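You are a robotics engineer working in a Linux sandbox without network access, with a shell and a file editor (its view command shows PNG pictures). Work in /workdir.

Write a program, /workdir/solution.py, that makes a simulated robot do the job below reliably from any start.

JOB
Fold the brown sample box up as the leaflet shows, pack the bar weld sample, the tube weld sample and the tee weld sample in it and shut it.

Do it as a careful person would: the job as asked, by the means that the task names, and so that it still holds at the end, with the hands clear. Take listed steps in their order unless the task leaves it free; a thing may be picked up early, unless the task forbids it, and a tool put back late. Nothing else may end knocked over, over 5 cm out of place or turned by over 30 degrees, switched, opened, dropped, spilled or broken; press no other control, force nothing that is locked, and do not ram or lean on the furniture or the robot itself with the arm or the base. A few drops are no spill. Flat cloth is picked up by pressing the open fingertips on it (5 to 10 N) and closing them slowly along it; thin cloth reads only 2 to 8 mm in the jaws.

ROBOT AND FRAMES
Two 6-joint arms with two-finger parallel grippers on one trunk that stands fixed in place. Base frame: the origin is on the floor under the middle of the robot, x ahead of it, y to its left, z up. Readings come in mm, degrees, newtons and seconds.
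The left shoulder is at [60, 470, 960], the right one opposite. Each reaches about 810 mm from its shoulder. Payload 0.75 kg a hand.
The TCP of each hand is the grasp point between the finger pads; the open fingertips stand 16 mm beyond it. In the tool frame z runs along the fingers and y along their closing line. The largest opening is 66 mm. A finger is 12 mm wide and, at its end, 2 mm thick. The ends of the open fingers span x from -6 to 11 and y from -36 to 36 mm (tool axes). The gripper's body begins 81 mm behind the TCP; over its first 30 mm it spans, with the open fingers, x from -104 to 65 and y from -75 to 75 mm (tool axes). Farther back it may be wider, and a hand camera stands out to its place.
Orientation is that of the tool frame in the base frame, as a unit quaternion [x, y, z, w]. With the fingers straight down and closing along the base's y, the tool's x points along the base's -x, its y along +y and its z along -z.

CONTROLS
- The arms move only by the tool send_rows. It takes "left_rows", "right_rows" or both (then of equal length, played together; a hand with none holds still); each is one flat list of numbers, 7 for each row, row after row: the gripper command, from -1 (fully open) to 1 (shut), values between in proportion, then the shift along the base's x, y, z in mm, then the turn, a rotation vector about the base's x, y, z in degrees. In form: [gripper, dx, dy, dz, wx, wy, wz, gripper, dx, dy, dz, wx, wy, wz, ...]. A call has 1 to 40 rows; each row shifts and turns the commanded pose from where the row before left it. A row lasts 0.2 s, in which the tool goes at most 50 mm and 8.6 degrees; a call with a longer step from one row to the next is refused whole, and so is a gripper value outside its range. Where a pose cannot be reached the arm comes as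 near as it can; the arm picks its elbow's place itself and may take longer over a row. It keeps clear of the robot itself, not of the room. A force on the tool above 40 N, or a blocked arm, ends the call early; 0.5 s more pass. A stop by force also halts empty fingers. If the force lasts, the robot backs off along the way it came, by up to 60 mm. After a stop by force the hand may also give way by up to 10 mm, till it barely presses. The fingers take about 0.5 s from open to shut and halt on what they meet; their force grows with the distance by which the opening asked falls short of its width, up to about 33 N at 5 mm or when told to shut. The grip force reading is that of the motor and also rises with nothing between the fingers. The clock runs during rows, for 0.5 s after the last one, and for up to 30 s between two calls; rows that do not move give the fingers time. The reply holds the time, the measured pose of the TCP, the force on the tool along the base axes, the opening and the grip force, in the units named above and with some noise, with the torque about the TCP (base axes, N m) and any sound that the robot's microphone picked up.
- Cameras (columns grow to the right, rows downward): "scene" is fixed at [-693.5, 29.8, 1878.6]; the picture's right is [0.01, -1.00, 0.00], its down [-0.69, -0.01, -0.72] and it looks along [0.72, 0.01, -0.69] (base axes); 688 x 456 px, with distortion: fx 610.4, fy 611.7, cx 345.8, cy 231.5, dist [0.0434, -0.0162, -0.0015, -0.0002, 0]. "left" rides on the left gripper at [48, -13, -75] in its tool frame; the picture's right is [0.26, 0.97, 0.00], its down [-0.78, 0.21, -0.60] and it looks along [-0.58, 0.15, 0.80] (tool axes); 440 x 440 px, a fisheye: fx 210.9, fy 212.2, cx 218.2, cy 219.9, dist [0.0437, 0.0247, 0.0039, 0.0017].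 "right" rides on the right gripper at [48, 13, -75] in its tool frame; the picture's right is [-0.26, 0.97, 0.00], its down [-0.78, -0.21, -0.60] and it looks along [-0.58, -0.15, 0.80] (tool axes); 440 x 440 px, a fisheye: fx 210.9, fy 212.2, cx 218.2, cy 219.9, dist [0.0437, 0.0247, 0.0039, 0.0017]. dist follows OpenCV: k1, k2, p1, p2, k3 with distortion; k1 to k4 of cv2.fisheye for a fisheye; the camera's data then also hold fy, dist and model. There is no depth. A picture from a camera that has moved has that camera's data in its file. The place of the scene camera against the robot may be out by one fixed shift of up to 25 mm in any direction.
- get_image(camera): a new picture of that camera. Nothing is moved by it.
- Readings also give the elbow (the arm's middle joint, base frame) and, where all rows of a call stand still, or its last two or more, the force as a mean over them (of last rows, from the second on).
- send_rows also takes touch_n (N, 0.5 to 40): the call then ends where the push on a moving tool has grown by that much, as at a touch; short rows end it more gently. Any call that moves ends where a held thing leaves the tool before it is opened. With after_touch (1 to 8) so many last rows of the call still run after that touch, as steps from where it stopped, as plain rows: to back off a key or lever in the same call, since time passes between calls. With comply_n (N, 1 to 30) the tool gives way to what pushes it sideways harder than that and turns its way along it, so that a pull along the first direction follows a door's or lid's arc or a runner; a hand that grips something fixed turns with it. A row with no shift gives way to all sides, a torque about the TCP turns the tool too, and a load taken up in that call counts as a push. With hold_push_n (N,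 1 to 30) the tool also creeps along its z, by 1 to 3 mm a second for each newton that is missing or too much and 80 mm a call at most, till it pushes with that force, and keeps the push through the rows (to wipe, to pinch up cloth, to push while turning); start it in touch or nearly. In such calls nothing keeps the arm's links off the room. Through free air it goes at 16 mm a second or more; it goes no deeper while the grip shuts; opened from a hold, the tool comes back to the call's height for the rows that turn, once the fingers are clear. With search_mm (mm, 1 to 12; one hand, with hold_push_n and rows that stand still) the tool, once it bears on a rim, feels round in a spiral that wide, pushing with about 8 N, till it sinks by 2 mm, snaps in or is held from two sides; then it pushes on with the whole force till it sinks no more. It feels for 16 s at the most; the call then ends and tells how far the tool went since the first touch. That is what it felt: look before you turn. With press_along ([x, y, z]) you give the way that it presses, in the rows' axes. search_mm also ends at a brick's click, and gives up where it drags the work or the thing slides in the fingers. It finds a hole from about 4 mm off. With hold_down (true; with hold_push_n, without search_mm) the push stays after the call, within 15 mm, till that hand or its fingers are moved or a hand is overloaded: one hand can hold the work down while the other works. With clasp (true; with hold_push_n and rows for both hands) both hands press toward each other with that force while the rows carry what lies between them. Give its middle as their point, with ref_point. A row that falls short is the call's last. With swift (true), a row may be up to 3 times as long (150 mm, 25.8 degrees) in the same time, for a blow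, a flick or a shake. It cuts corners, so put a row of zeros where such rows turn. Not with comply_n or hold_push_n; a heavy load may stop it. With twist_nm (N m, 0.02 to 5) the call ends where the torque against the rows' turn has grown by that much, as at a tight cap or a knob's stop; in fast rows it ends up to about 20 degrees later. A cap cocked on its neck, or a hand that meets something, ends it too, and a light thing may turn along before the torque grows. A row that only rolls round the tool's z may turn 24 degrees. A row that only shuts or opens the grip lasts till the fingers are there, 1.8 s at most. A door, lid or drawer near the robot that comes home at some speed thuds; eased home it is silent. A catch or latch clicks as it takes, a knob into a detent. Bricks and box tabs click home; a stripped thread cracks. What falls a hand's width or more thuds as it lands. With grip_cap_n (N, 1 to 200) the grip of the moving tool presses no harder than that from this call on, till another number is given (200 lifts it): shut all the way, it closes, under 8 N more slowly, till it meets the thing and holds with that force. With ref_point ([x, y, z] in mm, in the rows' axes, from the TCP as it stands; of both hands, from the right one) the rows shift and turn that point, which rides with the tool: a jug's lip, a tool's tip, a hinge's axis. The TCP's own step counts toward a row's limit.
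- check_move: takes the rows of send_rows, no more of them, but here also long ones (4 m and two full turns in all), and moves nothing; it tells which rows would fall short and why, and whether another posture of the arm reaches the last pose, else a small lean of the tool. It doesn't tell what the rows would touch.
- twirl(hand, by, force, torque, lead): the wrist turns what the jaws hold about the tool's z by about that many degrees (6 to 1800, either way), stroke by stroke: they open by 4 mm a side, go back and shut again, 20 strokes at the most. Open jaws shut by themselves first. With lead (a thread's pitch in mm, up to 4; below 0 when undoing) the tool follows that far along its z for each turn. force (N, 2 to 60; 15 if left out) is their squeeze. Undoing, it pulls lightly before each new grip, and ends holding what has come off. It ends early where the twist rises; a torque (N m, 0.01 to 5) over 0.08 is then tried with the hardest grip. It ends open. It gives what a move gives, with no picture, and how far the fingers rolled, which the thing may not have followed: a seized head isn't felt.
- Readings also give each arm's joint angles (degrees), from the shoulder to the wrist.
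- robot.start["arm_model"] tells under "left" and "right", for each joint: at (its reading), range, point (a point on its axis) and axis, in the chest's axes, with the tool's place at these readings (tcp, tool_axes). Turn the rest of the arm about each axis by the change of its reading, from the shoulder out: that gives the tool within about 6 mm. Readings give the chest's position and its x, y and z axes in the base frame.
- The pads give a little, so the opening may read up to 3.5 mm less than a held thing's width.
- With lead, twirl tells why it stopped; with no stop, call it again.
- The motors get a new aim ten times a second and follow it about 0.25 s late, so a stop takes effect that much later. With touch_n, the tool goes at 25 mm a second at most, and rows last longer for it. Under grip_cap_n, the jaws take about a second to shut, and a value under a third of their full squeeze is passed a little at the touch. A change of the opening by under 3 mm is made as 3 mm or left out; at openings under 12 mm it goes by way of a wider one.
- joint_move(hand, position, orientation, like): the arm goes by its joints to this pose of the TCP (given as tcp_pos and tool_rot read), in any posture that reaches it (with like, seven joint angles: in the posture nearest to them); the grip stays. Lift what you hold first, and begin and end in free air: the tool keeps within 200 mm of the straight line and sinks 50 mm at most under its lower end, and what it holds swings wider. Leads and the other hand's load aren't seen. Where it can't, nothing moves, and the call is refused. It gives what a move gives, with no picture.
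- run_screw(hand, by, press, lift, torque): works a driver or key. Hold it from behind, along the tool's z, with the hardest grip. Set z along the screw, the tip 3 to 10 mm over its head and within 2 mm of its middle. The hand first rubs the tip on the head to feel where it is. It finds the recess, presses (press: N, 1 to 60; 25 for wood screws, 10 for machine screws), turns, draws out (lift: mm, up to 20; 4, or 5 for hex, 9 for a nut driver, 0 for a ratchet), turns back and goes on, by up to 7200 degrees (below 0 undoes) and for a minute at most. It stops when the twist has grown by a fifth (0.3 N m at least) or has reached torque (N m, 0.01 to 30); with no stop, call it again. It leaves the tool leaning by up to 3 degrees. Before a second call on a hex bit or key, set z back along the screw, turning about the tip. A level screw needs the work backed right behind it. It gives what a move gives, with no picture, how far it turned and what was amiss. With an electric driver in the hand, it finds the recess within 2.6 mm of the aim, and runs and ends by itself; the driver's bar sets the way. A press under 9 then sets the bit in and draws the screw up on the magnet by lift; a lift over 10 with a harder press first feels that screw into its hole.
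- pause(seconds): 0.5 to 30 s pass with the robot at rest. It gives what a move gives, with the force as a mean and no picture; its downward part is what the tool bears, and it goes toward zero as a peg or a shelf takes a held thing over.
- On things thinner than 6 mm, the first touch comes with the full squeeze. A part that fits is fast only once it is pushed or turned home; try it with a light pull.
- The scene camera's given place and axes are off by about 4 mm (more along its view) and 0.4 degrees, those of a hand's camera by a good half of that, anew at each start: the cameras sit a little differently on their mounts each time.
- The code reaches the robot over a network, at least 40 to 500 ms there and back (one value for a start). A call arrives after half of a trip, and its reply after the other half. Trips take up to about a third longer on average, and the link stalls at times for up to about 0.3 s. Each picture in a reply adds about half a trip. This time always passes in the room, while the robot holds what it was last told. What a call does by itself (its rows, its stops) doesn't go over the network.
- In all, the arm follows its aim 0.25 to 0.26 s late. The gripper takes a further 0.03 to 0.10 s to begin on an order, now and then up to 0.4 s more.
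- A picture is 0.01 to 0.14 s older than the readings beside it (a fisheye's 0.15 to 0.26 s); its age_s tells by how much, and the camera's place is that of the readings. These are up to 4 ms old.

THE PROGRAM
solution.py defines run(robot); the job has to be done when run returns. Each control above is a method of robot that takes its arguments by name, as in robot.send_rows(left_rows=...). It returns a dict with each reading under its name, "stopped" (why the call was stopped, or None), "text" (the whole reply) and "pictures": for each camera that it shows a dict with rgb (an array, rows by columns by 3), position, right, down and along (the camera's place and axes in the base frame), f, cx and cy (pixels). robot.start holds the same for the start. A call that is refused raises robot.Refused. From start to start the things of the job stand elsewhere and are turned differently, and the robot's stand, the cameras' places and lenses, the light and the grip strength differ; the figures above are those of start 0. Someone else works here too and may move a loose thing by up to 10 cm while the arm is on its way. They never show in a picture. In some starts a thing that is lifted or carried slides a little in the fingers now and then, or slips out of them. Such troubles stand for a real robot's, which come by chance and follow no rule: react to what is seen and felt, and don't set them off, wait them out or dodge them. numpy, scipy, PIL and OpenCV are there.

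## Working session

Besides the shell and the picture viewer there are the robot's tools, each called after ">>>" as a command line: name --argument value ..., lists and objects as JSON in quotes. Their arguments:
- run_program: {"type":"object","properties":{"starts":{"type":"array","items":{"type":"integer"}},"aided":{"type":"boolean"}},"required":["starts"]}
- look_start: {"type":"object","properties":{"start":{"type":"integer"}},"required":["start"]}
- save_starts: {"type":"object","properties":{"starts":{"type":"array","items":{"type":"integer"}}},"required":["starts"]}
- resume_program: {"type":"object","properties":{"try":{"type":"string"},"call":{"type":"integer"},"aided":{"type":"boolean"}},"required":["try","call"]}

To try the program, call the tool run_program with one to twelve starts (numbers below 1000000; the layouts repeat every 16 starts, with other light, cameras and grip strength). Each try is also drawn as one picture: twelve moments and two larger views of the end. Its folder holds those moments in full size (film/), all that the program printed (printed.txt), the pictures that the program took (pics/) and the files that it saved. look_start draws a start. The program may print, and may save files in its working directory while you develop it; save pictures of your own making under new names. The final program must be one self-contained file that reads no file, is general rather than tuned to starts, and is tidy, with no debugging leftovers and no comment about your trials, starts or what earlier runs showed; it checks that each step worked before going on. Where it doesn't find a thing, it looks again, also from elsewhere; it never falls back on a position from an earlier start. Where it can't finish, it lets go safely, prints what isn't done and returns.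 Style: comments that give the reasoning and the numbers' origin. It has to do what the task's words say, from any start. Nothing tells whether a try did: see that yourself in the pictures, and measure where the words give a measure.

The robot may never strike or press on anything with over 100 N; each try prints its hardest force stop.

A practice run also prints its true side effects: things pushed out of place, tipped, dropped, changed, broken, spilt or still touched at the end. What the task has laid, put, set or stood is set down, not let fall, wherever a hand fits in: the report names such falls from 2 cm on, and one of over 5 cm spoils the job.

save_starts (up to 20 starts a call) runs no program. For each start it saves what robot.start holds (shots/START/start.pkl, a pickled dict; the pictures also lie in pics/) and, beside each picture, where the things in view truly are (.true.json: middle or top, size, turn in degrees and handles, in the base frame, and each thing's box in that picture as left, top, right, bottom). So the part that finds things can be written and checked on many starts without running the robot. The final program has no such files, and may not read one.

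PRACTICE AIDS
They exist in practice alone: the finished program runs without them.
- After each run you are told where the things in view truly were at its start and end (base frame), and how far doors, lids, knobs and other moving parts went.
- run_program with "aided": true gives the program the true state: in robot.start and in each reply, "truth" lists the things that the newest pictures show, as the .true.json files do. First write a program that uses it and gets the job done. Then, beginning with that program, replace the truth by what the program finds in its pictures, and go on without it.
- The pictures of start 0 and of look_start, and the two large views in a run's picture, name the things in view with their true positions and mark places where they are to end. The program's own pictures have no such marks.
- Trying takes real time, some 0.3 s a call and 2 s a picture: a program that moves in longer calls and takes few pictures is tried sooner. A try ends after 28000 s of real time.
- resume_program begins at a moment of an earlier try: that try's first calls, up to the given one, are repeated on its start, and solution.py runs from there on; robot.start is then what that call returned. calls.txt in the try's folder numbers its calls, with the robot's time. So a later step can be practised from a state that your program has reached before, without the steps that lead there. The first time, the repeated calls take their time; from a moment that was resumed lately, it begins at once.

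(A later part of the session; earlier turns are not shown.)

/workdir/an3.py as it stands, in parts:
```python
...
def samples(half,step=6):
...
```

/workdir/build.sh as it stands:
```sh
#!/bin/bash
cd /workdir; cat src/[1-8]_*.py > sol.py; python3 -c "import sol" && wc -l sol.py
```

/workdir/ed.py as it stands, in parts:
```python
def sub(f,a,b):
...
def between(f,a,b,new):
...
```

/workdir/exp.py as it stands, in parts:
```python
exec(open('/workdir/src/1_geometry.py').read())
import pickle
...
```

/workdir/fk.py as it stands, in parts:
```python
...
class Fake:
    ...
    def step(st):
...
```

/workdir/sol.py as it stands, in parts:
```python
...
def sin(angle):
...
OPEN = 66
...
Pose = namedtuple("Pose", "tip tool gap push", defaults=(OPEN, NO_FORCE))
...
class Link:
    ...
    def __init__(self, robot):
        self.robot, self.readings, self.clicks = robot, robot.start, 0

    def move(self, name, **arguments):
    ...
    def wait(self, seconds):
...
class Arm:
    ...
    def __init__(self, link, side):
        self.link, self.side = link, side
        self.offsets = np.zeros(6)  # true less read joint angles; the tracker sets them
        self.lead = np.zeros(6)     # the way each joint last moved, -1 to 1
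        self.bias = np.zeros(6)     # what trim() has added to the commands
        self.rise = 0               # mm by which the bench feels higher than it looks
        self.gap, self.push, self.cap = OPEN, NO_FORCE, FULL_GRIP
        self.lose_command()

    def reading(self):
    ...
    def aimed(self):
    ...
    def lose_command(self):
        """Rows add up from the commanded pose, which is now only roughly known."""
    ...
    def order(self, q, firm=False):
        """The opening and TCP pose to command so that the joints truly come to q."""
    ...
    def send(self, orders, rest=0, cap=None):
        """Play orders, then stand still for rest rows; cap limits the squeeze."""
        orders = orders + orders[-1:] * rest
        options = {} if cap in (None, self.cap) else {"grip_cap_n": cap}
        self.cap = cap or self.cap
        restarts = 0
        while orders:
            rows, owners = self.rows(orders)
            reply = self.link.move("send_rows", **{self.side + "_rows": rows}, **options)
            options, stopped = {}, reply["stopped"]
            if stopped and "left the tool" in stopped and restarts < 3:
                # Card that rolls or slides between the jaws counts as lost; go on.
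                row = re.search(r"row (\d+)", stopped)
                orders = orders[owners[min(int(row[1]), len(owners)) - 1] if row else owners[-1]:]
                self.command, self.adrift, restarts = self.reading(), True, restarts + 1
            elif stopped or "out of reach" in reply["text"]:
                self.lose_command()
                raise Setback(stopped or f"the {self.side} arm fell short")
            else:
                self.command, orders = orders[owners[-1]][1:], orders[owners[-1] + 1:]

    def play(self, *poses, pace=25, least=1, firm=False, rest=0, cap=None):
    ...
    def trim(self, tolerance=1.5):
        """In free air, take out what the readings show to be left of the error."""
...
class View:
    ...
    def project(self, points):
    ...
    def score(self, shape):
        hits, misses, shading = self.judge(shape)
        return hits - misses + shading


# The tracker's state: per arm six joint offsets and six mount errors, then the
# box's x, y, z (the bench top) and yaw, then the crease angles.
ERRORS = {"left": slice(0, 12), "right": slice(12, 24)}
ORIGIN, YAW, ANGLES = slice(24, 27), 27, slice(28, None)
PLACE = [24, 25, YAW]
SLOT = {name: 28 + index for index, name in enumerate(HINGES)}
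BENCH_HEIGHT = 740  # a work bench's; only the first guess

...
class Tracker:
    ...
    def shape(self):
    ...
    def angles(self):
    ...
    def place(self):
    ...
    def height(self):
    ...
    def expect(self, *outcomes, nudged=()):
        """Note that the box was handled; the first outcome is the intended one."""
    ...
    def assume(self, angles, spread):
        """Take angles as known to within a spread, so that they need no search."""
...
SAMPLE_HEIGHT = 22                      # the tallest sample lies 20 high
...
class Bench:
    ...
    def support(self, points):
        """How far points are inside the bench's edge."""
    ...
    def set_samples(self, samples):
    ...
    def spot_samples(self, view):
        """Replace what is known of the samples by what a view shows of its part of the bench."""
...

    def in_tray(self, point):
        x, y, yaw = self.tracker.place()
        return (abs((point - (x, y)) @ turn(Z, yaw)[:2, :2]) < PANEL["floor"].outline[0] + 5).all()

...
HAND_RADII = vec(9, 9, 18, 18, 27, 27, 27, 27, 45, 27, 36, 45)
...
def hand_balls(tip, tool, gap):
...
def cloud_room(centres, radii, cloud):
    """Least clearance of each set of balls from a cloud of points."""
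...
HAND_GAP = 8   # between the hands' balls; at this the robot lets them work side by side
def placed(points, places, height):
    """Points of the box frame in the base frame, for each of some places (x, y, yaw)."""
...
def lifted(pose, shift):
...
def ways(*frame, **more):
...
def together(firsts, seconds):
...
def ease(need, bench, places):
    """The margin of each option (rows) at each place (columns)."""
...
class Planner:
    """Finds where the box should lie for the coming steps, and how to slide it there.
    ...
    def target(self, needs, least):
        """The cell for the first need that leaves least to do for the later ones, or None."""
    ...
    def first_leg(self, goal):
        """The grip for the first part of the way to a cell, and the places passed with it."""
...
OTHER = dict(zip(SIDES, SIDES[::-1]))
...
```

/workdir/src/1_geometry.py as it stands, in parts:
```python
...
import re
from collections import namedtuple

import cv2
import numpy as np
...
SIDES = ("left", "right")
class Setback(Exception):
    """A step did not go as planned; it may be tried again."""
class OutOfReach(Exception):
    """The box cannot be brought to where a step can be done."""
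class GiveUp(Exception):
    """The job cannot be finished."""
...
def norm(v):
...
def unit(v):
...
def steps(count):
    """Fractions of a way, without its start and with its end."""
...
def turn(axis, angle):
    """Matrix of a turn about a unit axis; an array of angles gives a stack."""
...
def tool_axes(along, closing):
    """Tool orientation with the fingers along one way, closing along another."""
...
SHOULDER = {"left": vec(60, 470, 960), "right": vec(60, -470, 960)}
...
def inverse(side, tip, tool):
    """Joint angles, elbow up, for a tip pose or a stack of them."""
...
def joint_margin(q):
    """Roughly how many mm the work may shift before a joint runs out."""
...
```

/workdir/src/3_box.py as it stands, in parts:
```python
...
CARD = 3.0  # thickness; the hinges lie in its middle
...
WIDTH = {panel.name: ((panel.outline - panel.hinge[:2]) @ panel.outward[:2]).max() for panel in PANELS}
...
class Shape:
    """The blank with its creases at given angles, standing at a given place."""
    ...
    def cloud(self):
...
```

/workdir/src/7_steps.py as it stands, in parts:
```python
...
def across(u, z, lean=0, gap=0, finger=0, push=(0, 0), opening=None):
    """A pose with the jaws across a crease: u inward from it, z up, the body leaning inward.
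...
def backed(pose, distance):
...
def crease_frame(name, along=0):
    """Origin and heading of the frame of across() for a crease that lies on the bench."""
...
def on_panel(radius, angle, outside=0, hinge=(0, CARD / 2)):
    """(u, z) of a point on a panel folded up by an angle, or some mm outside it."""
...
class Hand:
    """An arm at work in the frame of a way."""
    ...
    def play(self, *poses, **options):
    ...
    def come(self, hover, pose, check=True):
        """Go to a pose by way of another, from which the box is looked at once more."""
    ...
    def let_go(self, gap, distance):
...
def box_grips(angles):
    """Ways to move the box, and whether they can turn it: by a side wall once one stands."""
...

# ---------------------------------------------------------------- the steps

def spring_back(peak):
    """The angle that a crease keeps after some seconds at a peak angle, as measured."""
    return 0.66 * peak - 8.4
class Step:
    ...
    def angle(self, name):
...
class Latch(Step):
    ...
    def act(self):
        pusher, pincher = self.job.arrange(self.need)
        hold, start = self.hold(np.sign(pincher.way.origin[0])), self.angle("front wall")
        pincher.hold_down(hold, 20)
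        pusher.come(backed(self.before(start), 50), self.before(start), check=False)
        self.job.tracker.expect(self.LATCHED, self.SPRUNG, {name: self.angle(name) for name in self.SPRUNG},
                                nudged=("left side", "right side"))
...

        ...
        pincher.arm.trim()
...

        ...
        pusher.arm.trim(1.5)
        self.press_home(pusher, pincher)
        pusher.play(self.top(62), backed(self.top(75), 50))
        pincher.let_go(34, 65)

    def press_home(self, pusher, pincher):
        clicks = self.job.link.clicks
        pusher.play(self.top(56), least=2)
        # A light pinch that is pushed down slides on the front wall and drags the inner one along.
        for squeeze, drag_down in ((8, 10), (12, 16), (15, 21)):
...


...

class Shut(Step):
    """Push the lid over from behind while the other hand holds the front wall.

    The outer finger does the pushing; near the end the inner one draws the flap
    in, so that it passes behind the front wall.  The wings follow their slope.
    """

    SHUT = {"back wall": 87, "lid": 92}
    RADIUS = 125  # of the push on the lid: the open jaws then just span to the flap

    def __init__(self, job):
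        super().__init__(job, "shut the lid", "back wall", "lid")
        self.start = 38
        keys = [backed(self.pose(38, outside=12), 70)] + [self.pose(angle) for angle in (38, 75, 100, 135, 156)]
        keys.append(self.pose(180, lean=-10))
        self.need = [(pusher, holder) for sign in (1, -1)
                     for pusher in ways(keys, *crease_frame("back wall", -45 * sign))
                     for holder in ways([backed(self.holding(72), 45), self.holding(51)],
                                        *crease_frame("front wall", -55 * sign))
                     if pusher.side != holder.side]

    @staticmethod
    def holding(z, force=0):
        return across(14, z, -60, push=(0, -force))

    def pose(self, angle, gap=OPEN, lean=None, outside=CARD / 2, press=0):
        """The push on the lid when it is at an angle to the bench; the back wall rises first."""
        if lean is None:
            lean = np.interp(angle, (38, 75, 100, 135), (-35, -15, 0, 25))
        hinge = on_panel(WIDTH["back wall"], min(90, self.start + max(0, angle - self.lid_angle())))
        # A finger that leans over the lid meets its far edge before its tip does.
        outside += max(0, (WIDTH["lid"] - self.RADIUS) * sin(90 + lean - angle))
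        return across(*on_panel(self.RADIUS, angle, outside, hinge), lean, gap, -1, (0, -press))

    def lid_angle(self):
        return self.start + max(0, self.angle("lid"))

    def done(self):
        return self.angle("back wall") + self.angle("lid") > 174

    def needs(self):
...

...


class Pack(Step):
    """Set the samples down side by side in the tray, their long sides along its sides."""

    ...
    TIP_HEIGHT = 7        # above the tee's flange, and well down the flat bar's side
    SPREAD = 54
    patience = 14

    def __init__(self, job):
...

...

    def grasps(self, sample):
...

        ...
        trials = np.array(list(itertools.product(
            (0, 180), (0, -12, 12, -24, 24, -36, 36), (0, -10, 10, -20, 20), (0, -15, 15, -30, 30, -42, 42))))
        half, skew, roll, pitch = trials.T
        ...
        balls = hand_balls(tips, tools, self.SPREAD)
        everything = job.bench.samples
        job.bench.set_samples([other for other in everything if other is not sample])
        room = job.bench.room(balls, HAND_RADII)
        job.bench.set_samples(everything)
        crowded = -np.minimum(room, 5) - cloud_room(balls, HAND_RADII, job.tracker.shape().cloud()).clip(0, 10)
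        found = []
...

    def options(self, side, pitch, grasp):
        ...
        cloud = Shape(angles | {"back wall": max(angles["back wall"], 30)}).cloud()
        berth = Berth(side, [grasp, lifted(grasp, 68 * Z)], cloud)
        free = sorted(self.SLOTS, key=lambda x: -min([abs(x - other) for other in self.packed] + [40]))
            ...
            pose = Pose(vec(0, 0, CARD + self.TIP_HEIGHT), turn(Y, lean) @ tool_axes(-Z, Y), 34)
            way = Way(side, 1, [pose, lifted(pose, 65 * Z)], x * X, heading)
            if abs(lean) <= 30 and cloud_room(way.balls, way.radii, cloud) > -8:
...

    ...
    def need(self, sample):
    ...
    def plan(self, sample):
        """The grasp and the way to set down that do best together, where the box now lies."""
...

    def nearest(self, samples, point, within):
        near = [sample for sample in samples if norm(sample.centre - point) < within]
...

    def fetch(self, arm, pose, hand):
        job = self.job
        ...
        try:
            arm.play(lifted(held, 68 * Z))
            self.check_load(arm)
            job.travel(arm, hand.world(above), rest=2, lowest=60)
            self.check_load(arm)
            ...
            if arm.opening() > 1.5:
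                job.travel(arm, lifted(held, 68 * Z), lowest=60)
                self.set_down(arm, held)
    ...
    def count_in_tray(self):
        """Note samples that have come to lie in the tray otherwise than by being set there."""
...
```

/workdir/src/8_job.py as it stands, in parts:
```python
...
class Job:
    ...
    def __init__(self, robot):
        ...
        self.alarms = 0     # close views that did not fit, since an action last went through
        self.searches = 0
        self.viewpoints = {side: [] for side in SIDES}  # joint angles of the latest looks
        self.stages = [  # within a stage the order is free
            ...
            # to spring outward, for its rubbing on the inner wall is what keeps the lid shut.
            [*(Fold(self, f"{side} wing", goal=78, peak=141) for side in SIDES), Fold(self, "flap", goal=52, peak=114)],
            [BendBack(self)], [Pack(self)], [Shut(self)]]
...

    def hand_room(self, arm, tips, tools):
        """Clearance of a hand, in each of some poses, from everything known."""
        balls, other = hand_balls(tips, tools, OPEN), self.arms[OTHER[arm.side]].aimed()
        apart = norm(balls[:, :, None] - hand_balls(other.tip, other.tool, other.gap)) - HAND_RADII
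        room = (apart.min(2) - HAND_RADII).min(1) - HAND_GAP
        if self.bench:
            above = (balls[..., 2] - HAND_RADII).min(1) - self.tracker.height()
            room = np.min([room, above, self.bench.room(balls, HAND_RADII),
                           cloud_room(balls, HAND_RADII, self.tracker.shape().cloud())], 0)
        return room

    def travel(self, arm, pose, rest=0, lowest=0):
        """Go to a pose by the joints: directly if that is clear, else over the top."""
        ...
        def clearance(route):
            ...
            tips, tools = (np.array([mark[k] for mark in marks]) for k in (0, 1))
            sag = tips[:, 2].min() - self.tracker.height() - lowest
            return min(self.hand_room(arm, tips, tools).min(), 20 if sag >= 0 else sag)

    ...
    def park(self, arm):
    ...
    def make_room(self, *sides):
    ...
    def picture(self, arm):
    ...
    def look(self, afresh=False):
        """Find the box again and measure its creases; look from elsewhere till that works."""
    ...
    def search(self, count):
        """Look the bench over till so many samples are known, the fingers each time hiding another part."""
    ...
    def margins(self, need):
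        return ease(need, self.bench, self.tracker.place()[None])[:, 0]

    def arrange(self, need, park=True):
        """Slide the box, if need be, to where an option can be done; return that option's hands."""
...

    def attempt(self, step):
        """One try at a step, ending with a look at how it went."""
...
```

```bash
cd /workdir && cat ed.py | head -20; sed -n '/^class TurnEar/,/^class Latch/p' src/7_steps.py | sed -n '/def act/,$p'; sed -n '110,181p' src/6_planner.py; cat fk.py | head -70
```

```text
def sub(f,a,b):
    s=open(f).read(); assert s.count(a)==1,(f,a[:60],s.count(a)); open(f,'w').write(s.replace(a,b))
def between(f,a,b,new):
    s=open(f).read(); i=s.index(a); j=s.index(b,i); open(f,'w').write(s[:i]+new+s[j:])
A,V,B,P,S,J=('/workdir/src/'+n+'.py' for n in '2_arm 4_vision 5_bench 6_planner 7_steps 8_job'.split())
    def act(self):
        hand, holder = self.job.arrange(self.need)
        holder.hold_down(holder.way.keys[0], 18)
        wall, start = self.angle(self.wall), self.angle(self.name)
        entry = self.pose(wall, start, 30)
        hand.come(backed(entry, 50), entry)
        self.job.tracker.expect({self.name: start})
        hand.grip(entry, self.name)
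        hand.play(*(self.pose(wall, start + (self.PEAK - start) * t) for t in steps((self.PEAK - start) / 6)))
        self.job.link.wait(4)
        hand.play(*(self.pose(wall, angle) for angle in np.linspace(self.PEAK, 88, 11)[1:]))
        hand.check_grip(self.name)
        self.job.tracker.assume({self.name: spring_back(self.PEAK) - 4}, 3)
        hand.let_go(16, 50)
        holder.play(lifted(holder.way.keys[0], 70 * Z))


class Latch(Step):

        # The box may go wherever it is clear, or on its way out of a tight spot.
        footing = bench.support(placed(self.FOOTING, self.places.reshape(-1, 3), height))
        footing = footing.min(1).reshape(self.places.shape[:3])
        free = footing >= min(5, footing[self.home])
        self.room = np.full(free.shape, -99.0)
        cloud = Shape(bench.tracker.angles()).cloud()
        self.room[free] = np.concatenate([bench.room(placed(cloud, part, height), 0)
                                          for part in np.array_split(self.places[free], 20)])
        free &= self.room >= np.minimum(0, self.room[self.home] - 4 + self.distance(self.home) / 8)

        self.reach = {}
        for grip in grips:
            margin = np.full(free.shape, -99.0)
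            margin[free] = np.minimum(grip.margin(bench, self.places[free]), COMFORT)
            self.reach[grip] = margin, ndimage.label(margin > -SPARE, self.NEIGHBOURS)[0]
        # For each place, how many grips it takes to get there, and the margin of the last.
        self.hops, self.hold = np.full(free.shape, 99), np.full(free.shape, -99.0)
        self.hops[self.home], self.hold[self.home] = 0, COMFORT
        for hop in range(1, 5):
            earlier = self.hops < hop
            for margin, labels in self.reach.values():
                new = np.isin(labels, labels[earlier]) & (labels > 0) & ~earlier
                self.hops[new], self.hold[new] = hop, np.maximum(self.hold, margin)[new]

    def distance(self, cell):
        return norm((self.places - self.places[cell]) * self.METRIC)

    def target(self, needs, least):
        """The cell for the first need that leaves least to do for the later ones, or None."""
        cells = np.argwhere((self.hops < 99) & (self.hops > 0))
        margin = ease(needs[0], self.bench, self.places[tuple(cells.T)]).max(0)
        if not (margin >= least).any():
            return None
        fit = cells[margin >= np.clip(margin.max() - 8, least, least + COMFORT)]
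        fit = fit[::len(fit) // 400 + 1]
        # Work back from the last need over a sample of the places.  Costs are in mm of travel.
        places = self.places[tuple(np.r_[fit, cells[::len(cells) // 800 + 1]].T)]
        moves = self.REGRIP + norm((places[:, None] - places) * self.METRIC)
        cost = np.zeros(len(places))
        for need in needs[:0:-1]:
            cost += np.clip(COMFORT - ease(need, self.bench, places).max(0), 0, 60) ** 2 / 8
            cost = np.minimum(cost, (moves + cost).min(1))
        now = self.distance(self.home) + self.REGRIP * self.hops - 3 * np.minimum(self.room, 40) - 2 * self.hold
        return tuple(fit[(cost[:len(fit)] + now[tuple(fit.T)]).argmin()])

    def first_leg(self, goal):
        """The grip for the first part of the way to a cell, and the places passed with it."""
        while True:
            legs, detour = [], self.distance(goal) / 20
            for grip, (margin, labels) in self.reach.items():
                region = (labels == labels[goal]) & (labels > 0)
                merit = np.where(region & (self.hops < self.hops[goal]),
                                 np.minimum(np.minimum(margin, self.hold), margin[goal]) - detour, -np.inf)
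                legs.append((merit.max(), np.unravel_index(merit.argmax(), merit.shape), grip, region))
            _, start, grip, region = max(legs, key=lambda leg: leg[0])
            if start == self.home:
                return grip, self.path(region, goal)
            goal = start

    def path(self, region, goal):
        """Spread a wave from the goal, then walk back through it as straight as can be."""
        waves = [self.distance(goal) == 0]
        while not waves[-1][self.home]:
            waves.append(ndimage.binary_dilation(waves[-1], self.NEIGHBOURS, mask=region))
        cell, path = np.array(self.home), []
        for left in range(len(waves) - 1, 0, -1):
            near = np.argwhere(waves[left - 1])
            near = near[abs(near - cell).max(1) <= 1]
            cell = near[norm(near - cell - (goal - cell) / left).argmin()]
            path.append(self.places[tuple(cell)])
        return path
"""dry run of planner and steps on saved bench maps (dev only)"""
import sys,traceback,os; from tv import *; import sol
def truth(s):
    T={}
    for f in glob.glob(f'/workdir/shots/{s}/pics/*.true.json'):
        for t in json.load(open(f))['things']: T[t['name']]=t
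    return T
class Fake:
    class Refused(Exception): pass
    def __init__(s,n): s.start=pickle.load(open(f'/workdir/shots/{n}/start.pkl','rb')); s.r=dict(s.start); s.r['text']=''; s.t=0; s.n=0
    def rep(s,dt): s.t+=dt+.3; s.n+=1; return dict(s.r)
    def joint_move(s,hand,position,orientation,like): return s.rep(1)
    def pause(s,seconds): return s.rep(seconds)
    def send_rows(s,grip_cap_n=None,**kw):
        (k,rows),=kw.items(); h=k[:-5]; rows=np.reshape(rows,(-1,7)); assert len(rows)<=40 and norm(rows[:,1:4]).max()<=50 and norm(rows[:,4:]).max()<=8.6
        p=vec(*s.r[h+'_tcp_pos']); R=Rotation.from_quat(s.r[h+'_tool_rot']).as_matrix()
        for r in rows: p=p+r[1:4]; R=turn_by(r[4:])@R
        s.r[h+'_tcp_pos']=p; s.r[h+'_tool_rot']=Rotation.from_matrix(R).as_quat(); s.r[h+'_finger_gap']=max(33*(1-r[0]),s.grip); return s.rep(.5+.2*len(rows))
    grip=2
_p=Raise.pinch
def pinch(s,*a,**k):
    rb=s.job.link.robot; g=rb.grip; rb.grip=s.span
    try: _p(s,*a,**k)
    finally: rb.grip=g
Raise.pinch=pinch
def dry(n,verbose=True,seed=0):
    rng=np.random.default_rng(seed); rb=Fake(n); j=Job(rb); T=truth(n); b=T['brown sample box']; j.tracker.mean[PLACE]=*b['centre'][:2],b['yaw']; log=[]
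    j.bench=Bench.__new__(Bench); j.bench.tracker=j.tracker; j.bench.inside,j.bench.standing=pickle.load(open(f'/workdir/maps/{n}.pkl','rb'))
    j.bench.set_samples([Sample(vec(*t['centre'][:2]),t['yaw'],t['size'][0]+6,t['size'][1]+8) for k,t in T.items() if 'weld' in k])
    j.survey=lambda:[j.park(a) for a in j.arms.values()]+[j.choose_first_side()]; j.confirm=lambda a:None; j.picture=lambda a:None; j.bench.spot_samples=lambda v:j.bench.samples; j.samples_in_tray=lambda:[]
    def look(afresh=False): j.view_of(j.arms[j.busy]); j.tracker.outcomes=[{}]; j.tracker.mean[PLACE]+=rng.normal(size=3)*(3,3,.7)
    j.look=look; Hand.check_grip=lambda s,w:None; Arm.trim=lambda s,t=0:None; fs=Job.attempt; j.search=lambda n:None; P=Planner.first_leg; A=Job.arrange
    def leg(s,goal):
        g,p=P(s,goal); log.append(f'>{g.side[0]}({p[-1][0]:.0f},{p[-1][1]:.0f},{p[-1][2]:.0f})'); return g,p
    def arrange(need,park=True):
        hs=A(j,need,park); log.append(''.join(h.arm.side[0] for h in hs[:1 if not park else 2])+f'{j.margins(need).max():.0f}'); return hs
    def step(st):
        rb.grip=10 if isinstance(st,(Latch,Pack)) else 2; log.append('')==0 or getattr(j,'last',0) is st or setattr(j,'last',st) or log.append('|'+''.join(w[0] for w in getattr(st,'name',type(st).__name__).split())); fs(j,st)
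    Planner.first_leg=leg; j.attempt=step; j.arrange=arrange; sol.print=lambda s:log.append('!'+s[:110]); t0=time.time()
    try: j.run()
    except Exception: log.append(traceback.format_exc()[-700:])
    Planner.first_leg=P; print(n,f'{rb.t:.0f}s {rb.n}c cpu{time.time()-t0:.0f}',' '.join(filter(None,log))); return j
if __name__=='__main__':
    for n in sys.argv[1:]: dry(int(n))
```

```bash
cd /workdir && grep -ah -o "heard: [a-z, ]*" runs/05[789]*/trace.txt | sort | uniq -c; cat > e1.py <<'E'
from ed import *
sub(A,"        self.robot, self.readings, self.clicks = robot, robot.start, 0\n","        self.robot, self.readings, self.clicks, self.arms = robot, robot.start, 0, []\n")
sub(A,"        self.link, self.side = link, side\n","        self.link, self.side = link, side\n        link.arms.append(self)\n")
between(A,"            if stopped and \"left the tool\" in stopped","            else:\n                self.command, orders",'''            # Any stop sets both hands' commanded poses to the measured ones.
            if stopped and "left the tool" in stopped and restarts < 3:
                # Card that rolls or slides between the jaws counts as lost; go on.
                row = re.search(r"row (\\d+)", stopped)
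                orders = orders[owners[min(int(row[1]), len(owners)) - 1] if row else owners[-1]:]
                restarts += 1
                for arm in self.link.arms:
                    arm.command, arm.adrift = arm.reading(), True
                    if arm is not self:
                        arm.send([arm.order(arm.aim)])
            elif stopped or "out of reach" in reply["text"]:
                for arm in self.link.arms if stopped else [self]:
                    arm.lose_command()
                raise Setback(stopped or f"the {self.side} arm fell short")
''')
sub(V,'''        return hits - misses + shading
''','''        return hits - misses + shading

    def stray_card(self, shape):
        """How much of the box shows outside a convex shape, as a share of that shape's picture."""
        hull = np.zeros(self.kind.shape, np.uint8)
        cv2.fillConvexPoly(hull, cv2.convexHull(np.round(self.project(shape.cloud())).astype(np.int32)), 1)
        labels = ndimage.label(self.kind > 0.5)[0]
        box = np.isin(labels, labels[hull > 0]) & (labels > 0)
        return (box & (ndimage.maximum_filter(hull, 9) == 0)).sum() / max(hull.sum(), 1)
''')
sub(S,'''        pincher.let_go(34, 65)
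''','''        pincher.let_go(34, 65)
        if self.job.link.clicks >= clicks + 2:  # one for each tab
            self.job.tracker.assume(self.LATCHED, 2)
''')
sub(S,"        self.press_home(pusher, pincher)\n","        clicks = self.job.link.clicks\n        self.press_home(pusher, pincher, clicks)\n")
sub(S,"    def press_home(self, pusher, pincher):\n        clicks = self.job.link.clicks\n","    def press_home(self, pusher, pincher, clicks):\n")
between(S,"class Shut(Step):","class Pack(Step):",'''class Shut(Step):
    """Push the lid over from behind while the other hand holds the box down by its front wall.

    The outer finger does the pushing; near the end the inner one draws the flap
    in, so that it passes behind the front wall.  The wings follow their slope.
    """

    patience = 4
    SHUT = {"back wall": 87, "lid": 92, "flap": 87}

    def __init__(self, job):
        super().__init__(job, "shut the lid", "back wall", "lid", "flap")
        self.start, self.seen_shut = 38, False
        keys = [backed(self.pose(38, outside=12), 70)] + [self.pose(angle) for angle in (38, 75, 100, 135, 156)]
        keys.append(self.pose(180, lean=-10))
        self.need = [option for sign in (1, -1) for option in together(
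            ways(keys, *crease_frame("back wall", -35 * sign)),
            ways([backed(self.holding(72), 45), self.holding(51)], *crease_frame("front wall", -50 * sign)))]

    @staticmethod
    def holding(z, force=0):
        # The fingers lie on the wall's top, which is 10 mm wide, and leave the flap's way behind it free.
        return across(5, z, -68, push=(0, -force))

    def pose(self, angle, gap=OPEN, lean=None, radius=125, outside=CARD / 2, press=0):
        """The push on the lid when it is at an angle to the bench; the back wall rises first.

        From 125 mm along the lid the open jaws just span to the flap's edge.
        """
        if lean is None:
            lean = np.interp(angle, (38, 75, 100, 135), (-35, -15, 0, 25))
        hinge = on_panel(WIDTH["back wall"], min(90, self.start + max(0, angle - self.lid_angle())))
        # A finger that leans over the lid meets its far edge before its tip does.
        outside += max(0, (WIDTH["lid"] - radius) * sin(90 + lean - angle))
        return across(*on_panel(radius, angle, outside, hinge), lean, gap, -1, (0, -press))

    def lid_angle(self):
        return self.start + max(0, self.angle("lid"))

    def done(self):
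        return self.seen_shut

    def needs(self):
        return [self.need]

    def act(self):
        job = self.job
        hand, holder = job.arrange(self.need)
        self.start = self.angle("back wall")
        if self.lid_angle() < 165:
            if self.angle("lid") > 30:  # it would bend before the back wall is up
                raise GiveUp("the lid has sprung open, and its wings would now jam on the ears")
            self.swing_and_tuck(hand, holder)
        else:
            hand.come(backed(self.pose(165, lean=0), 70), self.pose(165, lean=0), check=False)
        press = self.pose(180, lean=-10, press=12)
        hand.play(press, pace=3, rest=3)
        job.link.wait(4)
        hand.play(lifted(press, 10 * Z), lifted(press, 80 * Z), least=3)
        job.link.wait(8)  # a lid that is not held by its flap springs open meanwhile
        # The open lid comes first, so that the hand keeps clear of it on its way to look.
        job.tracker.expect(*({"back wall": wall, "lid": lid, "flap": flap}
                             for wall, lid, flap in ((50, 54, 70), (40, 50, 20), (88, 70, 20))), self.SHUT)
        self.seen_shut = self.looks_shut(afresh=False) and self.looks_shut(afresh=True)

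    def swing_and_tuck(self, hand, holder):
        first = self.lid_angle()
        entry = self.pose(first, outside=12)
        holder.come(backed(self.holding(72), 45), self.holding(62), check=False)
        holder.play(self.holding(51, 15), least=4, firm=True)
        hand.come(backed(entry, 70), entry, check=False)
        self.job.tracker.expect({"back wall": self.start, "lid": first - self.start})
        hand.play(*(self.pose(first + (152 - first) * t) for t in steps((152 - first) / 4.5)))
        # The flap's edge meets the wall at 165 degrees; these openings keep it 15 mm behind.
        hand.play(self.pose(156, 40, radius=118), self.pose(162, 36, radius=115), self.pose(168, 36, radius=115),
                  pace=4, least=4, rest=1)
        hand.play(self.pose(169, 46, 12, radius=118), self.pose(172, 60, 0), pace=4, least=4)
        holder.play(self.holding(57), backed(self.holding(72), 70))
        self.job.park(holder.arm)

    def looks_shut(self, afresh):
        view, tracker = self.job.look(afresh), self.job.tracker
        shut = Shape(tracker.angles() | self.SHUT, tracker.mean[ORIGIN], tracker.mean[YAW])
        # A flap left outside would add a tenth to the box's picture.
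        return view.stray_card(shut) < 0.04 and self.angle("back wall") + self.angle("lid") > 170


''')
# carrying
sub(J,"    def hand_room(self, arm, tips, tools):\n        \"\"\"Clearance of a hand, in each of some poses, from everything known.\"\"\"\n        balls, other = hand_balls(tips, tools, OPEN), self.arms[OTHER[arm.side]].aimed()\n        apart = norm(balls[:, :, None] - hand_balls(other.tip, other.tool, other.gap)) - HAND_RADII\n        room = (apart.min(2) - HAND_RADII).min(1) - HAND_GAP\n",
'''    def hand_room(self, arm, tips, tools, load=0):
        """Clearance of a hand, in each of some poses, from everything known; load is a held thing's radius."""
        balls, radii = np.concatenate([hand_balls(tips, tools, OPEN), tips[:, None]], 1), np.r_[HAND_RADII, load]
        other = self.arms[OTHER[arm.side]].aimed()
        apart = norm(balls[:, :, None] - hand_balls(other.tip, other.tool, other.gap)) - HAND_RADII
        room = (apart.min(2) - radii).min(1) - HAND_GAP
''')
sub(J,'''            above = (balls[..., 2] - HAND_RADII).min(1) - self.tracker.height()
            room = np.min([room, above, self.bench.room(balls, HAND_RADII),
                           cloud_room(balls, HAND_RADII, self.tracker.shape().cloud())], 0)''','''            above = (balls[..., 2] - radii).min(1) - self.tracker.height()
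            room = np.min([room, above, self.bench.room(balls, radii),
                           cloud_room(balls, radii, self.tracker.shape().cloud())], 0)''')
sub(J,"def travel(self, arm, pose, rest=0, lowest=0):","def travel(self, arm, pose, rest=0, load=0):")
sub(J,'''            sag = tips[:, 2].min() - self.tracker.height() - lowest
            return min(self.hand_room(arm, tips, tools).min(), 20 if sag >= 0 else sag)''','''            return min(self.hand_room(arm, tips, tools, load).min(), 20)''')
sub(J,'goal=78, peak=141)','goal=81, peak=146)')
sub(S,"    SPREAD = 54\n","    SPREAD = 54\n    LIFT, LOAD = 95, 45   # a carried sample, which reaches 45 mm from the fingertips, clears the walls\n")
sub(S,"(0, -10, 10, -20, 20), (0, -15","(0, -10, 10), (0, -15")
sub(S,"lifted(grasp, 68 * Z)], cloud)","lifted(grasp, self.LIFT * Z)], cloud)")
sub(S,"lifted(pose, 65 * Z)], x * X","lifted(pose, self.LIFT * Z)], x * X")
sub(S,"            arm.play(lifted(held, 68 * Z))","            arm.play(lifted(held, self.LIFT * Z))")
sub(S,"rest=2, lowest=60)","rest=2, load=self.LOAD)")
sub(S,"job.travel(arm, lifted(held, 68 * Z), lowest=60)","job.travel(arm, lifted(held, self.LIFT * Z), load=self.LOAD)")
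E
python3 e1.py && ./build.sh && cat tv.py | head -40; sed -n '/^class Shape/,$p' src/3_box.py | head -30
```

```text
      1 heard: click, click iw
      4 heard: click, click ls
      1 heard: click, click rs
      8 heard: click, click wt
      1 heard: thud, thud 
2194 sol.py
import glob,pickle,time,sys,json
from sol import *
from dev import load
np.set_printoptions(suppress=True,precision=1,linewidth=200)
def mounts(start):
    m={}
    for side in SIDES:
        tool=Rotation.from_quat(start[side+'_tool_rot']).as_matrix(); tcp=vec(*start[side+'_tcp_pos']); eye,axes=camera_pose(start['pictures'][side]); m[side]=(eye-tcp)@tool-TIP,tool.T@axes
    return m
def draw(view,shape,sc=1):
    im=view.rgb.copy(); o=shape.outline(view.eye)
    if sc!=1: im=cv2.resize(im,None,fx=sc,fy=sc,interpolation=cv2.INTER_CUBIC)
    for p,b in zip((view.project(o.points)+.5)*sc-.5,o.on_bench): cv2.circle(im,(int(round(p[0])),int(round(p[1]))),1 if sc>1 else 0,(0,255,0) if b else (255,0,255),-1)
    return im
def mkview(f,m):
    c=load(f); side=f.split('_')[-1][:-4]; v=View(side,c,m[side]); v.rgb=c['rgb']; return v
def benchmap(b,T=None):
    im=np.zeros((*b.inside.shape,3),np.uint8); im[b.inside>0]=(60,80,140); im[b.standing<0]=(255,255,255); im[b.loose<0]=(255,255,0)
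    i,j=b.cells(b.tracker.shape().points(EDGE_POINTS,EDGE_OWNERS)); im[i,j]=(255,150,0); im[(190-60)//5]=(0,255,255)
    return np.ascontiguousarray(im[::-1,::-1])
def save(tiles,cols):
    from PIL import Image
    tiles=tiles+[tiles[0]*0]*(-len(tiles)%cols); Image.fromarray(np.vstack([np.hstack(tiles[i:i+cols]) for i in range(0,len(tiles),cols)])).save('/workdir/v/a.png')
if __name__=='__main__':
  tiles=[]
  for s in (3,4,5,7,10,13):
    d=f'runs/017_start{s}'; start,L,P=pickle.load(open(d+'/log.pkl','rb')); m=mounts(start); T=P[-1][4]
    views=[mkview(f,m) for f in sorted(glob.glob(d+'/pics/*t.png'))]; t=Tracker(); t0=time.time(); v0=t.find_blank(views); t1=time.time()
    ok=[t.observe(v,30) for v in views if v is not v0]; t2=time.time(); b=Bench(t,views); t3=time.time()
    print(s,bool(v0),''.join('.x'[not o] for o in ok),t.place()-[*T['box']['centre'][:2],T['box']['yaw']],f'{t.height():.1f} times {t1-t0:.1f} {t2-t1:.1f} {t3-t2:.1f}',t.mean[:6],t.mean[12:18])
    for k in b.samples:
        n,x=min(((n,x) for n,x in T.items() if 'weld' in n),key=lambda a:norm(k.centre-a[1]['centre'][:2])); print('   ',n[:4],k.centre-x['centre'][:2],f"{(k.heading-x['yaw']+90)%180-90:.0f} {k.length:.0f}x{k.width:.0f}",end='')
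    print(); tiles.append(benchmap(b))
  save(tiles,3)
class Shape:
    """The blank with its creases at given angles, standing at a given place."""

    def __init__(self, angles, origin=np.zeros(3), yaw=0):
        self.axes, self.shifts = [turn(Z, yaw)], [origin]
        for panel in PANELS[1:]:
            axes, shift = self.axes[INDEX[panel.parent]], self.shifts[INDEX[panel.parent]]
            fold = turn((panel.outward[1], -panel.outward[0], 0), angles[panel.name])
            self.axes.append(axes @ fold)
            self.shifts.append(shift + axes @ (panel.hinge - fold @ panel.hinge))
        self.axes, self.shifts = np.array(self.axes), np.array(self.shifts)

    def directions(self, flat, owners):
        return np.einsum("...ij,...j", self.axes[owners], flat)

    def points(self, flat, owners):
        return self.directions(flat, owners) + self.shifts[owners]

    def cloud(self):
        return self.points(FACE_POINTS, FACE_OWNERS)

    def crossings(self, eye, points):
        """For each sight line and panel, how far along it they cross (1 at the point)."""
        start = np.einsum("kji,kj->ki", self.axes, eye - self.shifts)
        way = np.einsum("kji,nj->nki", self.axes, points - eye)
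        depth = (CARD / 2 - start[:, 2]) / np.where(abs(way[..., 2]) < 1e-6, 1e-6, way[..., 2])
        spot = start[:, :2] + depth[..., None] * way[..., :2] - CHART_ORIGIN + 0.5
        spot = np.clip(spot, 0, (319, 539)).astype(int)
        crossed = (CHART[spot[..., 1], spot[..., 0]] == np.arange(len(PANELS))) & (depth > 0)
        return np.where(crossed, depth, np.inf)
```

>>> look_start --start 0

```text
time: 0.0
left_tcp_pos: [356.5, 218.8, 1061.0]
left_tool_rot: [0.0, 1.0, 0.008, -0.008]
left_wrist_force: [0.1, -0.2, 0.4]
left_torque: [-0.01, -0.03, 0.04]
left_finger_gap: 66.0
left_finger_force: 0.0
left_joint angles: [40.3, 6.5, 0.0, 81.6, -0.1, 93.1, 40.2]
left_elbow: [131.1, 410.1, 1251.1]
right_tcp_pos: [375.2, -647.8, 1008.9]
right_tool_rot: [0.002, 1.0, 0.006, -0.012]
right_wrist_force: [0.5, -0.4, -0.1]
right_torque: [0.04, -0.01, 0.01]
right_finger_gap: 66.0
right_finger_force: 0.1
right_joint angles: [-29.4, 2.3, 0.0, 97.1, -0.1, 82.2, -29.3]
right_elbow: [123.0, -505.1, 1257.1]
chest position: [-0.0, -0.0, 960.2]
chest axes: [[1.0, 0.0004, 0.0], [-0.0004, 1.0, 0.0], [0.0, 0.0, 1.0]]
pictures: runs/060_start0/pics/000_scene.png, runs/060_start0/pics/000_right.png, runs/060_start0/pics/000_left.png
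```

View /workdir/runs/060_start0/pics/000_scene.png

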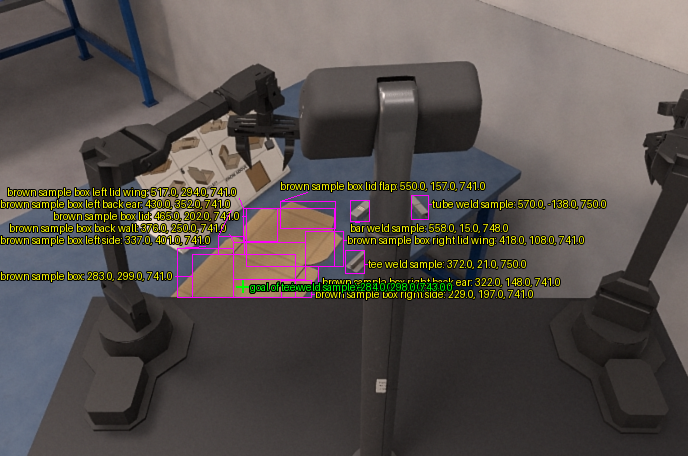

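```bash
cd /workdir && cat maps.py | head -20; nproc; (for n in 0 10 14 1; do python3 fk.py $n > /tmp/fk$n.txt 2>&1 & done; wait; cat /tmp/fk{0,10,14,1}.txt | cut -c1-700)
```

```text
import json,glob,pickle,numpy as np,cv2
from dev import *; from an3 import HALF; from kin import Rz
tiles=[]
for s in [0,3,4,6,10,11,14,5,1,2,7,8,9,12,13,15]:
    c=load(glob.glob(f'shots/{s}/pics/*scene.png')[0]); T={}
    for f in glob.glob(f'shots/{s}/pics/*.true.json'):
        for t in json.load(open(f))['things']: T[t['name']]=t
    res=3.6; im=ortho(c,[450,130,740],[0,-1,0],[1,0,0],1400,900,res).copy()
    px=lambda p:(int((130-p[1])/res+700/res),int((450-p[0])/res+450/res))
    b=T['brown sample box']; P=np.r_[HALF,HALF[::-1]*[-1,1]]@Rz(np.radians(b['yaw']))[:2,:2].T+b['centre'][:2]
    cv2.polylines(im,[np.array([px(p) for p in P])],True,(255,255,0))
    for n,t in T.items():
        if 'weld' in n or n=='leaflet':
            w,d=t['size'][:2]; Q=np.array([(-w,-d),(w,-d),(w,d),(-w,d)])/2@Rz(np.radians(t['yaw']))[:2,:2].T+t['centre'][:2]
            cv2.polylines(im,[np.array([px(p) for p in Q])],True,(255,0,0) if 'weld' in n else (255,0,255))
    for sh in ((60,470),(60,-470)): cv2.circle(im,px(sh),int(580/res),(0,255,0))
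    cv2.line(im,px((195,800)),px((195,-600)),(0,255,255)); cv2.putText(im,str(s),(3,18),0,.7,(255,255,0),2); tiles.append(im)
    print(s,b['centre'][:2],b['yaw'],[(n[:4],t['centre'][:2],t['yaw']) for n,t in T.items() if 'weld' in n or n=='leaflet'])
Image.fromarray(np.vstack([np.hstack(tiles[i:i+4]) for i in range(0,16,4)])).save('v/a.png')
2
0 302s 115c cpu23 |rs >l(343,284,-118) l46 l18 |ls >l(333,180,-88) l51 l20 |lbe |rbe |lfe |rfe >l(407,171,-141) |lbe |rbe lr-5 |lfe |rfe |lbe |lfe lr-4 |rfe |lbe |rfe lr-4 |lbe !Stopped: the box cannot be brought within reach. Not done: turn in the left back ear; fold up the inner wall; 
10 1054s 397c cpu36 |rs >l(298,193,26) l43 l24 |ls >l(390,206,49) l64 l12 |lbe >l(338,354,183) lr36 |rbe >l(373,356,190) lr21 |lfe |rfe >l(358,234,17) lr24 |lfe >l(342,279,3) lr-3 |iw l35 l20 |fw l33 |L >l(344,239,6) rl33 |lw >l(516,211,82) l41 l32 |rw l41 l26 |f >l(326,223,1) l34 l30 |B >l(498,159,55) >l(406,307,175) l25 |P l29 l14 >l(358,117,304) r36 |S >l(340,162,356) lr37                                                                                                                                                                                                       ~~^^^^^^
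  File "/workdir/sol.py", line 2149, in attempt
    step.act()
    ~~~~~~~~^^
  File "/workdir/sol.py", line 1711, in act
    self.seen_shut = self.looks_shut(afresh=False) and self.looks_shut(afresh=True)
                     ~~~~~~~~~~~~~~~^^^^^^^^^^^^^^
  File "/workdir/sol.py", line 1732, in looks_shut
    return view.stray_card(shut) < 0.04 and self.angle("back wall") + self.angle("lid") > 170
           ^^^^^^^^^^^^^^^
AttributeError: 'NoneType' object has no attribute 'stray_card'

14 962s 367c cpu31 |rs >l(289,163,27) l38 l15 |ls >l(396,221,50) l73 l20 |lbe >l(343,339,184) lr38 |rbe >l(348,175,11) lr37 |lfe lr4 |rfe lr9 |iw l17 >l(312,299,4) l30 |fw l26 |L >l(329,266,7) rl17 |lw >l(511,165,82) l32 l25 |rw l43 l39 |f >l(446,120,24) l30 l21 |B >l(379,128,4) l10 |P l65 r51 l7 |S lr13                                                                                                                                                                                                       ~~^^^^^^
  File "/workdir/sol.py", line 2149, in attempt
    step.act()
    ~~~~~~~~^^
  File "/workdir/sol.py", line 1711, in act
    self.seen_shut = self.looks_shut(afresh=False) and self.looks_shut(afresh=True)
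                     ~~~~~~~~~~~~~~~^^^^^^^^^^^^^^
  File "/workdir/sol.py", line 1732, in looks_shut
    return view.stray_card(shut) < 0.04 and self.angle("back wall") + self.angle("lid") > 170
           ^^^^^^^^^^^^^^^
AttributeError: 'NoneType' object has no attribute 'stray_card'

1 937s 365c cpu36 |rs >l(313,164,1) l42 l19 |ls >l(433,211,39) l68 l19 |lbe lr18 |rbe lr29 |lfe >l(414,167,0) lr34 |rfe >l(354,271,-8) lr33 |iw l48 l38 |fw l49 |L >l(354,238,2) rl35 |lw >l(388,322,-19) l42 l12 |rw l28 >l(458,187,43) l34 |f l6 >l(414,160,6) l56 |B l18 |P >l(383,102,-15) r37 r37 r16 |S lr19                                                                                                                                                                                                       ~~^^^^^^
  File "/workdir/sol.py", line 2149, in attempt
    step.act()
    ~~~~~~~~^^
  File "/workdir/sol.py", line 1711, in act
    self.seen_shut = self.looks_shut(afresh=False) and self.looks_shut(afresh=True)
                     ~~~~~~~~~~~~~~~^^^^^^^^^^^^^^
  File "/workdir/sol.py", line 1732, in looks_shut
    return view.stray_card(shut) < 0.04 and self.angle("back wall") + self.angle("lid") > 170
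           ^^^^^^^^^^^^^^^
AttributeError: 'NoneType' object has no attribute 'stray_card'
```

```bash
cd /workdir && cat > e1.py <<'E'
from ed import *
sub(B,'''    def in_tray(self, point):''','''    def sample_near(self, point, within):
        near = [sample for sample in self.samples if norm(sample.centre - point) < within]
        if not near:
            raise Setback("the sample is not where it was seen")
        return min(near, key=lambda sample: norm(sample.centre - point))

    @contextmanager
    def without(self, samples):
        """The bench as it would be without some samples."""
        everything = self.samples
        self.set_samples([sample for sample in everything if all(sample is not other for other in samples)])
        try:
            yield
        finally:
            self.set_samples(everything)

    def in_tray(self, point):''')
G='/workdir/src/1_geometry.py'
sub(G,"from collections import namedtuple\n","from collections import namedtuple\nfrom contextlib import contextmanager\n")
sub(S,'''        everything = job.bench.samples
        job.bench.set_samples([other for other in everything if other is not sample])
        room = job.bench.room(balls, HAND_RADII)
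        job.bench.set_samples(everything)
''','''        with job.bench.without([sample]):
            room = job.bench.room(balls, HAND_RADII)
''')
between(S,"    def nearest(self, samples, point, within):","    def fetch(self",'''    def act(self):
        job = self.job
        if not job.bench.samples:
            job.search(1)
            self.count_in_tray()
            return
        sample = max(job.bench.samples, key=lambda s: max(job.margins(self.need(s)), default=-999))
        try:
            job.arrange(self.need(sample), park=False)
        except OutOfReach:
            slide_sample(job, job.bench.sample_near(sample.centre, 130), job.tracker.shape().cloud())
            return
        arm, pose, way = self.plan(job.bench.sample_near(sample.centre, 130))
        picker, pose, way = self.plan(inspect(job, arm, pose))
        if picker is arm:
            self.fetch(arm, pose, Hand(job, way))

''')
sub(S,'''

# ---------------------------------------------------------------- the steps
''','''

def inspect(job, arm, pose):
    """The sample at a pose, seen afresh; from 170 mm back the camera takes it in past the fingertips."""
    job.make_room(arm.side)
    job.travel(arm, backed(pose._replace(gap=OPEN), 170), rest=2)
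    job.bench.spot_samples(job.picture(arm))
    return job.bench.sample_near(pose.tip[:2], 20)


def slide_sample(job, sample, swept):
    """Draw a sample along under the fingertips, to within easy reach and out of a cloud's way."""
    bench, height = job.bench, job.tracker.height()
    shifts = np.array([turn(Z, bearing) @ X * length for bearing in range(0, 360, 15) for length in (70, 110, 150, 190)])
    paths = np.r_[sample.centre, height + SAMPLE_HEIGHT / 2] + np.linspace(0, 1, 8)[:, None] * shifts[:, None]
    spots, size, cloud = paths[..., None, :], sample.length / 2, job.tracker.shape().cloud()
    with bench.without([sample]):
        room = np.min([bench.room(spots, size), cloud_room(spots, size, cloud), bench.support(paths) - size], 0)
        ends = paths[:, -1]
        reach = np.min([norm((ends - SHOULDER[side])[:, :2]) for side in SIDES], 0)
        # Within 580 mm of a shoulder the hand can take a sample whichever way it lies.
        merit = (cloud_room(spots[:, -1], size, swept).clip(max=70) + 2 * room[:, -1].clip(max=35)
                 - (reach - 580).clip(0) - norm(shifts) / 8
                 + 10 * (room.min(1) - room[:, 0].clip(max=10)).clip(max=0))
        path = paths[merit.argmax()]
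        trials = list(itertools.product(range(0, 360, 20), range(-50, 51, 10)))
        tools = np.array([turn(Z, yaw) @ turn(Y, pitch) @ tool_axes(-Z, Y) for yaw, pitch in trials])
        balls = hand_balls(path[:, None] + SAMPLE_HEIGHT / 2 * Z, tools, 0)
        clear = np.minimum(bench.room(balls, HAND_RADII), cloud_room(balls, HAND_RADII, cloud)).min(0) + 10
    margins = {side: np.minimum(joint_margin(inverse(side, path[:, None], tools)).min(0), clear) for side in SIDES}
    side = max(SIDES, key=lambda side: margins[side].max())
    if margins[side].max() < -10:
        raise OutOfReach()
    # Among the easy ways, the one with the camera on the upper side sees the sample best.
    arm, tool = job.arms[side], tools[(margins[side].clip(max=30) + 5 * tools[:, 2, 0]).argmax()]
    sample = inspect(job, arm, Pose(path[0], tool))
    start = Pose(np.r_[sample.centre, height + SAMPLE_HEIGHT + 12], tool, 0)
    job.travel(arm, lifted(start, 40 * Z))
    arm.play(start)
    arm.trim()
    # Aimed at the tee's flange, the springy arm presses harder on the taller samples.
    start = start._replace(tip=np.r_[sample.centre, height + 6], push=-4 * Z)
    end = start._replace(tip=np.r_[path[-1, :2], height + 6], push=3 * unit(path[-1] - path[0]) - 4 * Z)
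    arm.play(start, pace=8, rest=1)
    arm.play(end, pace=12, rest=1)
    arm.play(lifted(end, 60 * Z), pace=12)
    bench.set_samples([other._replace(centre=end.tip[:2]) if other is sample else other for other in bench.samples])
    job.travel(arm, backed(end._replace(gap=OPEN), 200), rest=2)
    bench.spot_samples(job.picture(arm))


# ---------------------------------------------------------------- the steps
''')
sub(J,'''        return ease(need, self.bench, self.tracker.place()[None])[:, 0]
''','''        return ease(need, self.bench, self.tracker.place()[None])[:, 0] if need else np.zeros(0)
''')
between(J,"    def arrange(self, need, park=True):","    def attempt(self",'''    def plan_move(self, need):
        """The grip and path of the first move toward a place that suits a need, and that place."""
        planner = Planner(self.bench, *box_grips(self.tracker.angles()))
        later = [other for step in self.steps if not step.done() for other in step.needs()]
        goal = planner.target([need] + later, self.caution + 3)
        if goal is None:
            raise OutOfReach()
        return *planner.first_leg(goal), planner.places[goal]

    def clear_the_way(self, need):
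        """Slide aside the sample that most keeps the box from a place that suits a need."""
        if not self.bench.samples or self.slides >= 8:
            raise OutOfReach()
        with self.bench.without(self.bench.samples):
            places = np.array([self.tracker.place()])
            if self.margins(need).max() < self.caution:
                _, path, goal = self.plan_move(need)
                places = np.r_[path, [goal]]
            option = need[ease(need, self.bench, places[-1:]).argmax()]
        height = self.tracker.height()
        swept = [placed(Shape(self.tracker.angles()).cloud(), places, height).reshape(-1, 3)]
        swept += [placed(way.balls - np.outer(way.radii, Z), places[-1:], height)[0] for way in option
                  if isinstance(way, Way)]
        swept = np.concatenate(swept)
        gaps = [norm(swept - (*sample.centre, height)).min() for sample in self.bench.samples]
        if min(gaps) > 70:
            raise OutOfReach()
        self.slides += 1
        slide_sample(self, self.bench.samples[np.argmin(gaps)], swept)

    def arrange(self, need, park=True):
        """Slide the box, if need be, to where an option can be done; return that option's hands."""
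        if not need:
            raise OutOfReach()
        for _ in range(8):
            margins = self.margins(need)
            if margins.max() >= self.caution:
                # Options are listed by preference; an equally safe earlier one wins.
                option = need[np.minimum(margins, self.caution + 15).argmax()]
                if park:
                    self.make_room(*(way.side for way in option))
                return [Hand(self, way) for way in option]
            try:
                grip, path, _ = self.plan_move(need)
            except OutOfReach:
                self.clear_the_way(need)
                continue
            self.make_room(grip.side)
            (carry if box_grips(self.tracker.angles())[1] else drag)(Hand(self, grip), path)
            self.look()
        raise Setback("the box does not go where it is moved")

''')
sub(J,"        self.searches = 0\n","        self.searches = self.slides = 0\n")
sub('/workdir/fk.py',"    j.look=look;","    Shut.looks_shut=lambda s,afresh:True; SS=sol.slide_sample\n    def ss(job,sample,swept):\n        old=[tuple(x.centre) for x in job.bench.samples]; SS(job,sample,swept); new=[x.centre for x in job.bench.samples if tuple(x.centre) not in old][0]; log.append(f'SLIDE{job.busy[0]}({sample.centre[0]:.0f},{sample.centre[1]:.0f}>{new[0]:.0f},{new[1]:.0f})')\n    sol.slide_sample=ss\n    j.look=look;")
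sub('/workdir/fk.py',"    Planner.first_leg=P; print","    sol.slide_sample=SS; Planner.first_leg=P; print")
sub('/workdir/fk.py',"[-700:]","[-330:]")
E
python3 e1.py && ./build.sh && (for n in 0 10; do python3 fk.py $n > /tmp/fk$n.txt 2>&1 & done; wait; cat /tmp/fk{0,10}.txt | cut -c1-900)
```

```text
2281 sol.py
0 1129s 439c cpu29 |rs >l(343,284,-118) l46 l18 |ls >l(333,180,-88) l51 l20 |lbe >l(347,231,-171) SLIDEl(558,15>480,-63) >l(347,231,-171) SLIDEr(372,21>390,-47) >l(452,81,-89) lr6 |rbe >l(382,82,-164) SLIDEr(570,-138>665,-303) >l(382,82,-164) SLIDEr(480,-63>575,-227) >l(442,187,-149) lr20 |lfe >l(547,81,-119) lr18 |rfe >l(426,156,-141) lr10 |iw l41 >l(437,210,-140) l2 |fw l49 |L >l(391,83,5) SLIDEr(390,-47>520,-122) >l(361,113,12) rl23 |lw >l(419,21,-10) l47 l3 |rw l9 >r(490,26,67) l46 |f >l(459,52,31) l31 l5 |B >l(397,25,-37) l27 |P r43 r42 r26 |S >l(349,133,10) lr11 !The box is folded, packed and shut.
10 1040s 398c cpu20 |rs >l(298,193,26) l43 l24 |ls >l(390,206,49) l64 l12 |lbe >l(338,354,183) lr36 |rbe >l(373,356,190) lr21 |lfe >l(418,129,212) SLIDEr(452,-31>501,-80) >l(328,144,47) rl8 |rfe lr17 |iw >l(340,279,3) l35 l20 |fw l33 |L >l(344,239,6) rl33 |lw >l(516,211,82) l41 l32 |rw l41 l26 |f >l(326,223,1) l34 l30 |B >l(498,144,55) >l(436,277,167) l32 |P l17 >l(360,147,3) r44 l20 |S lr31 !The box is folded, packed and shut.
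```

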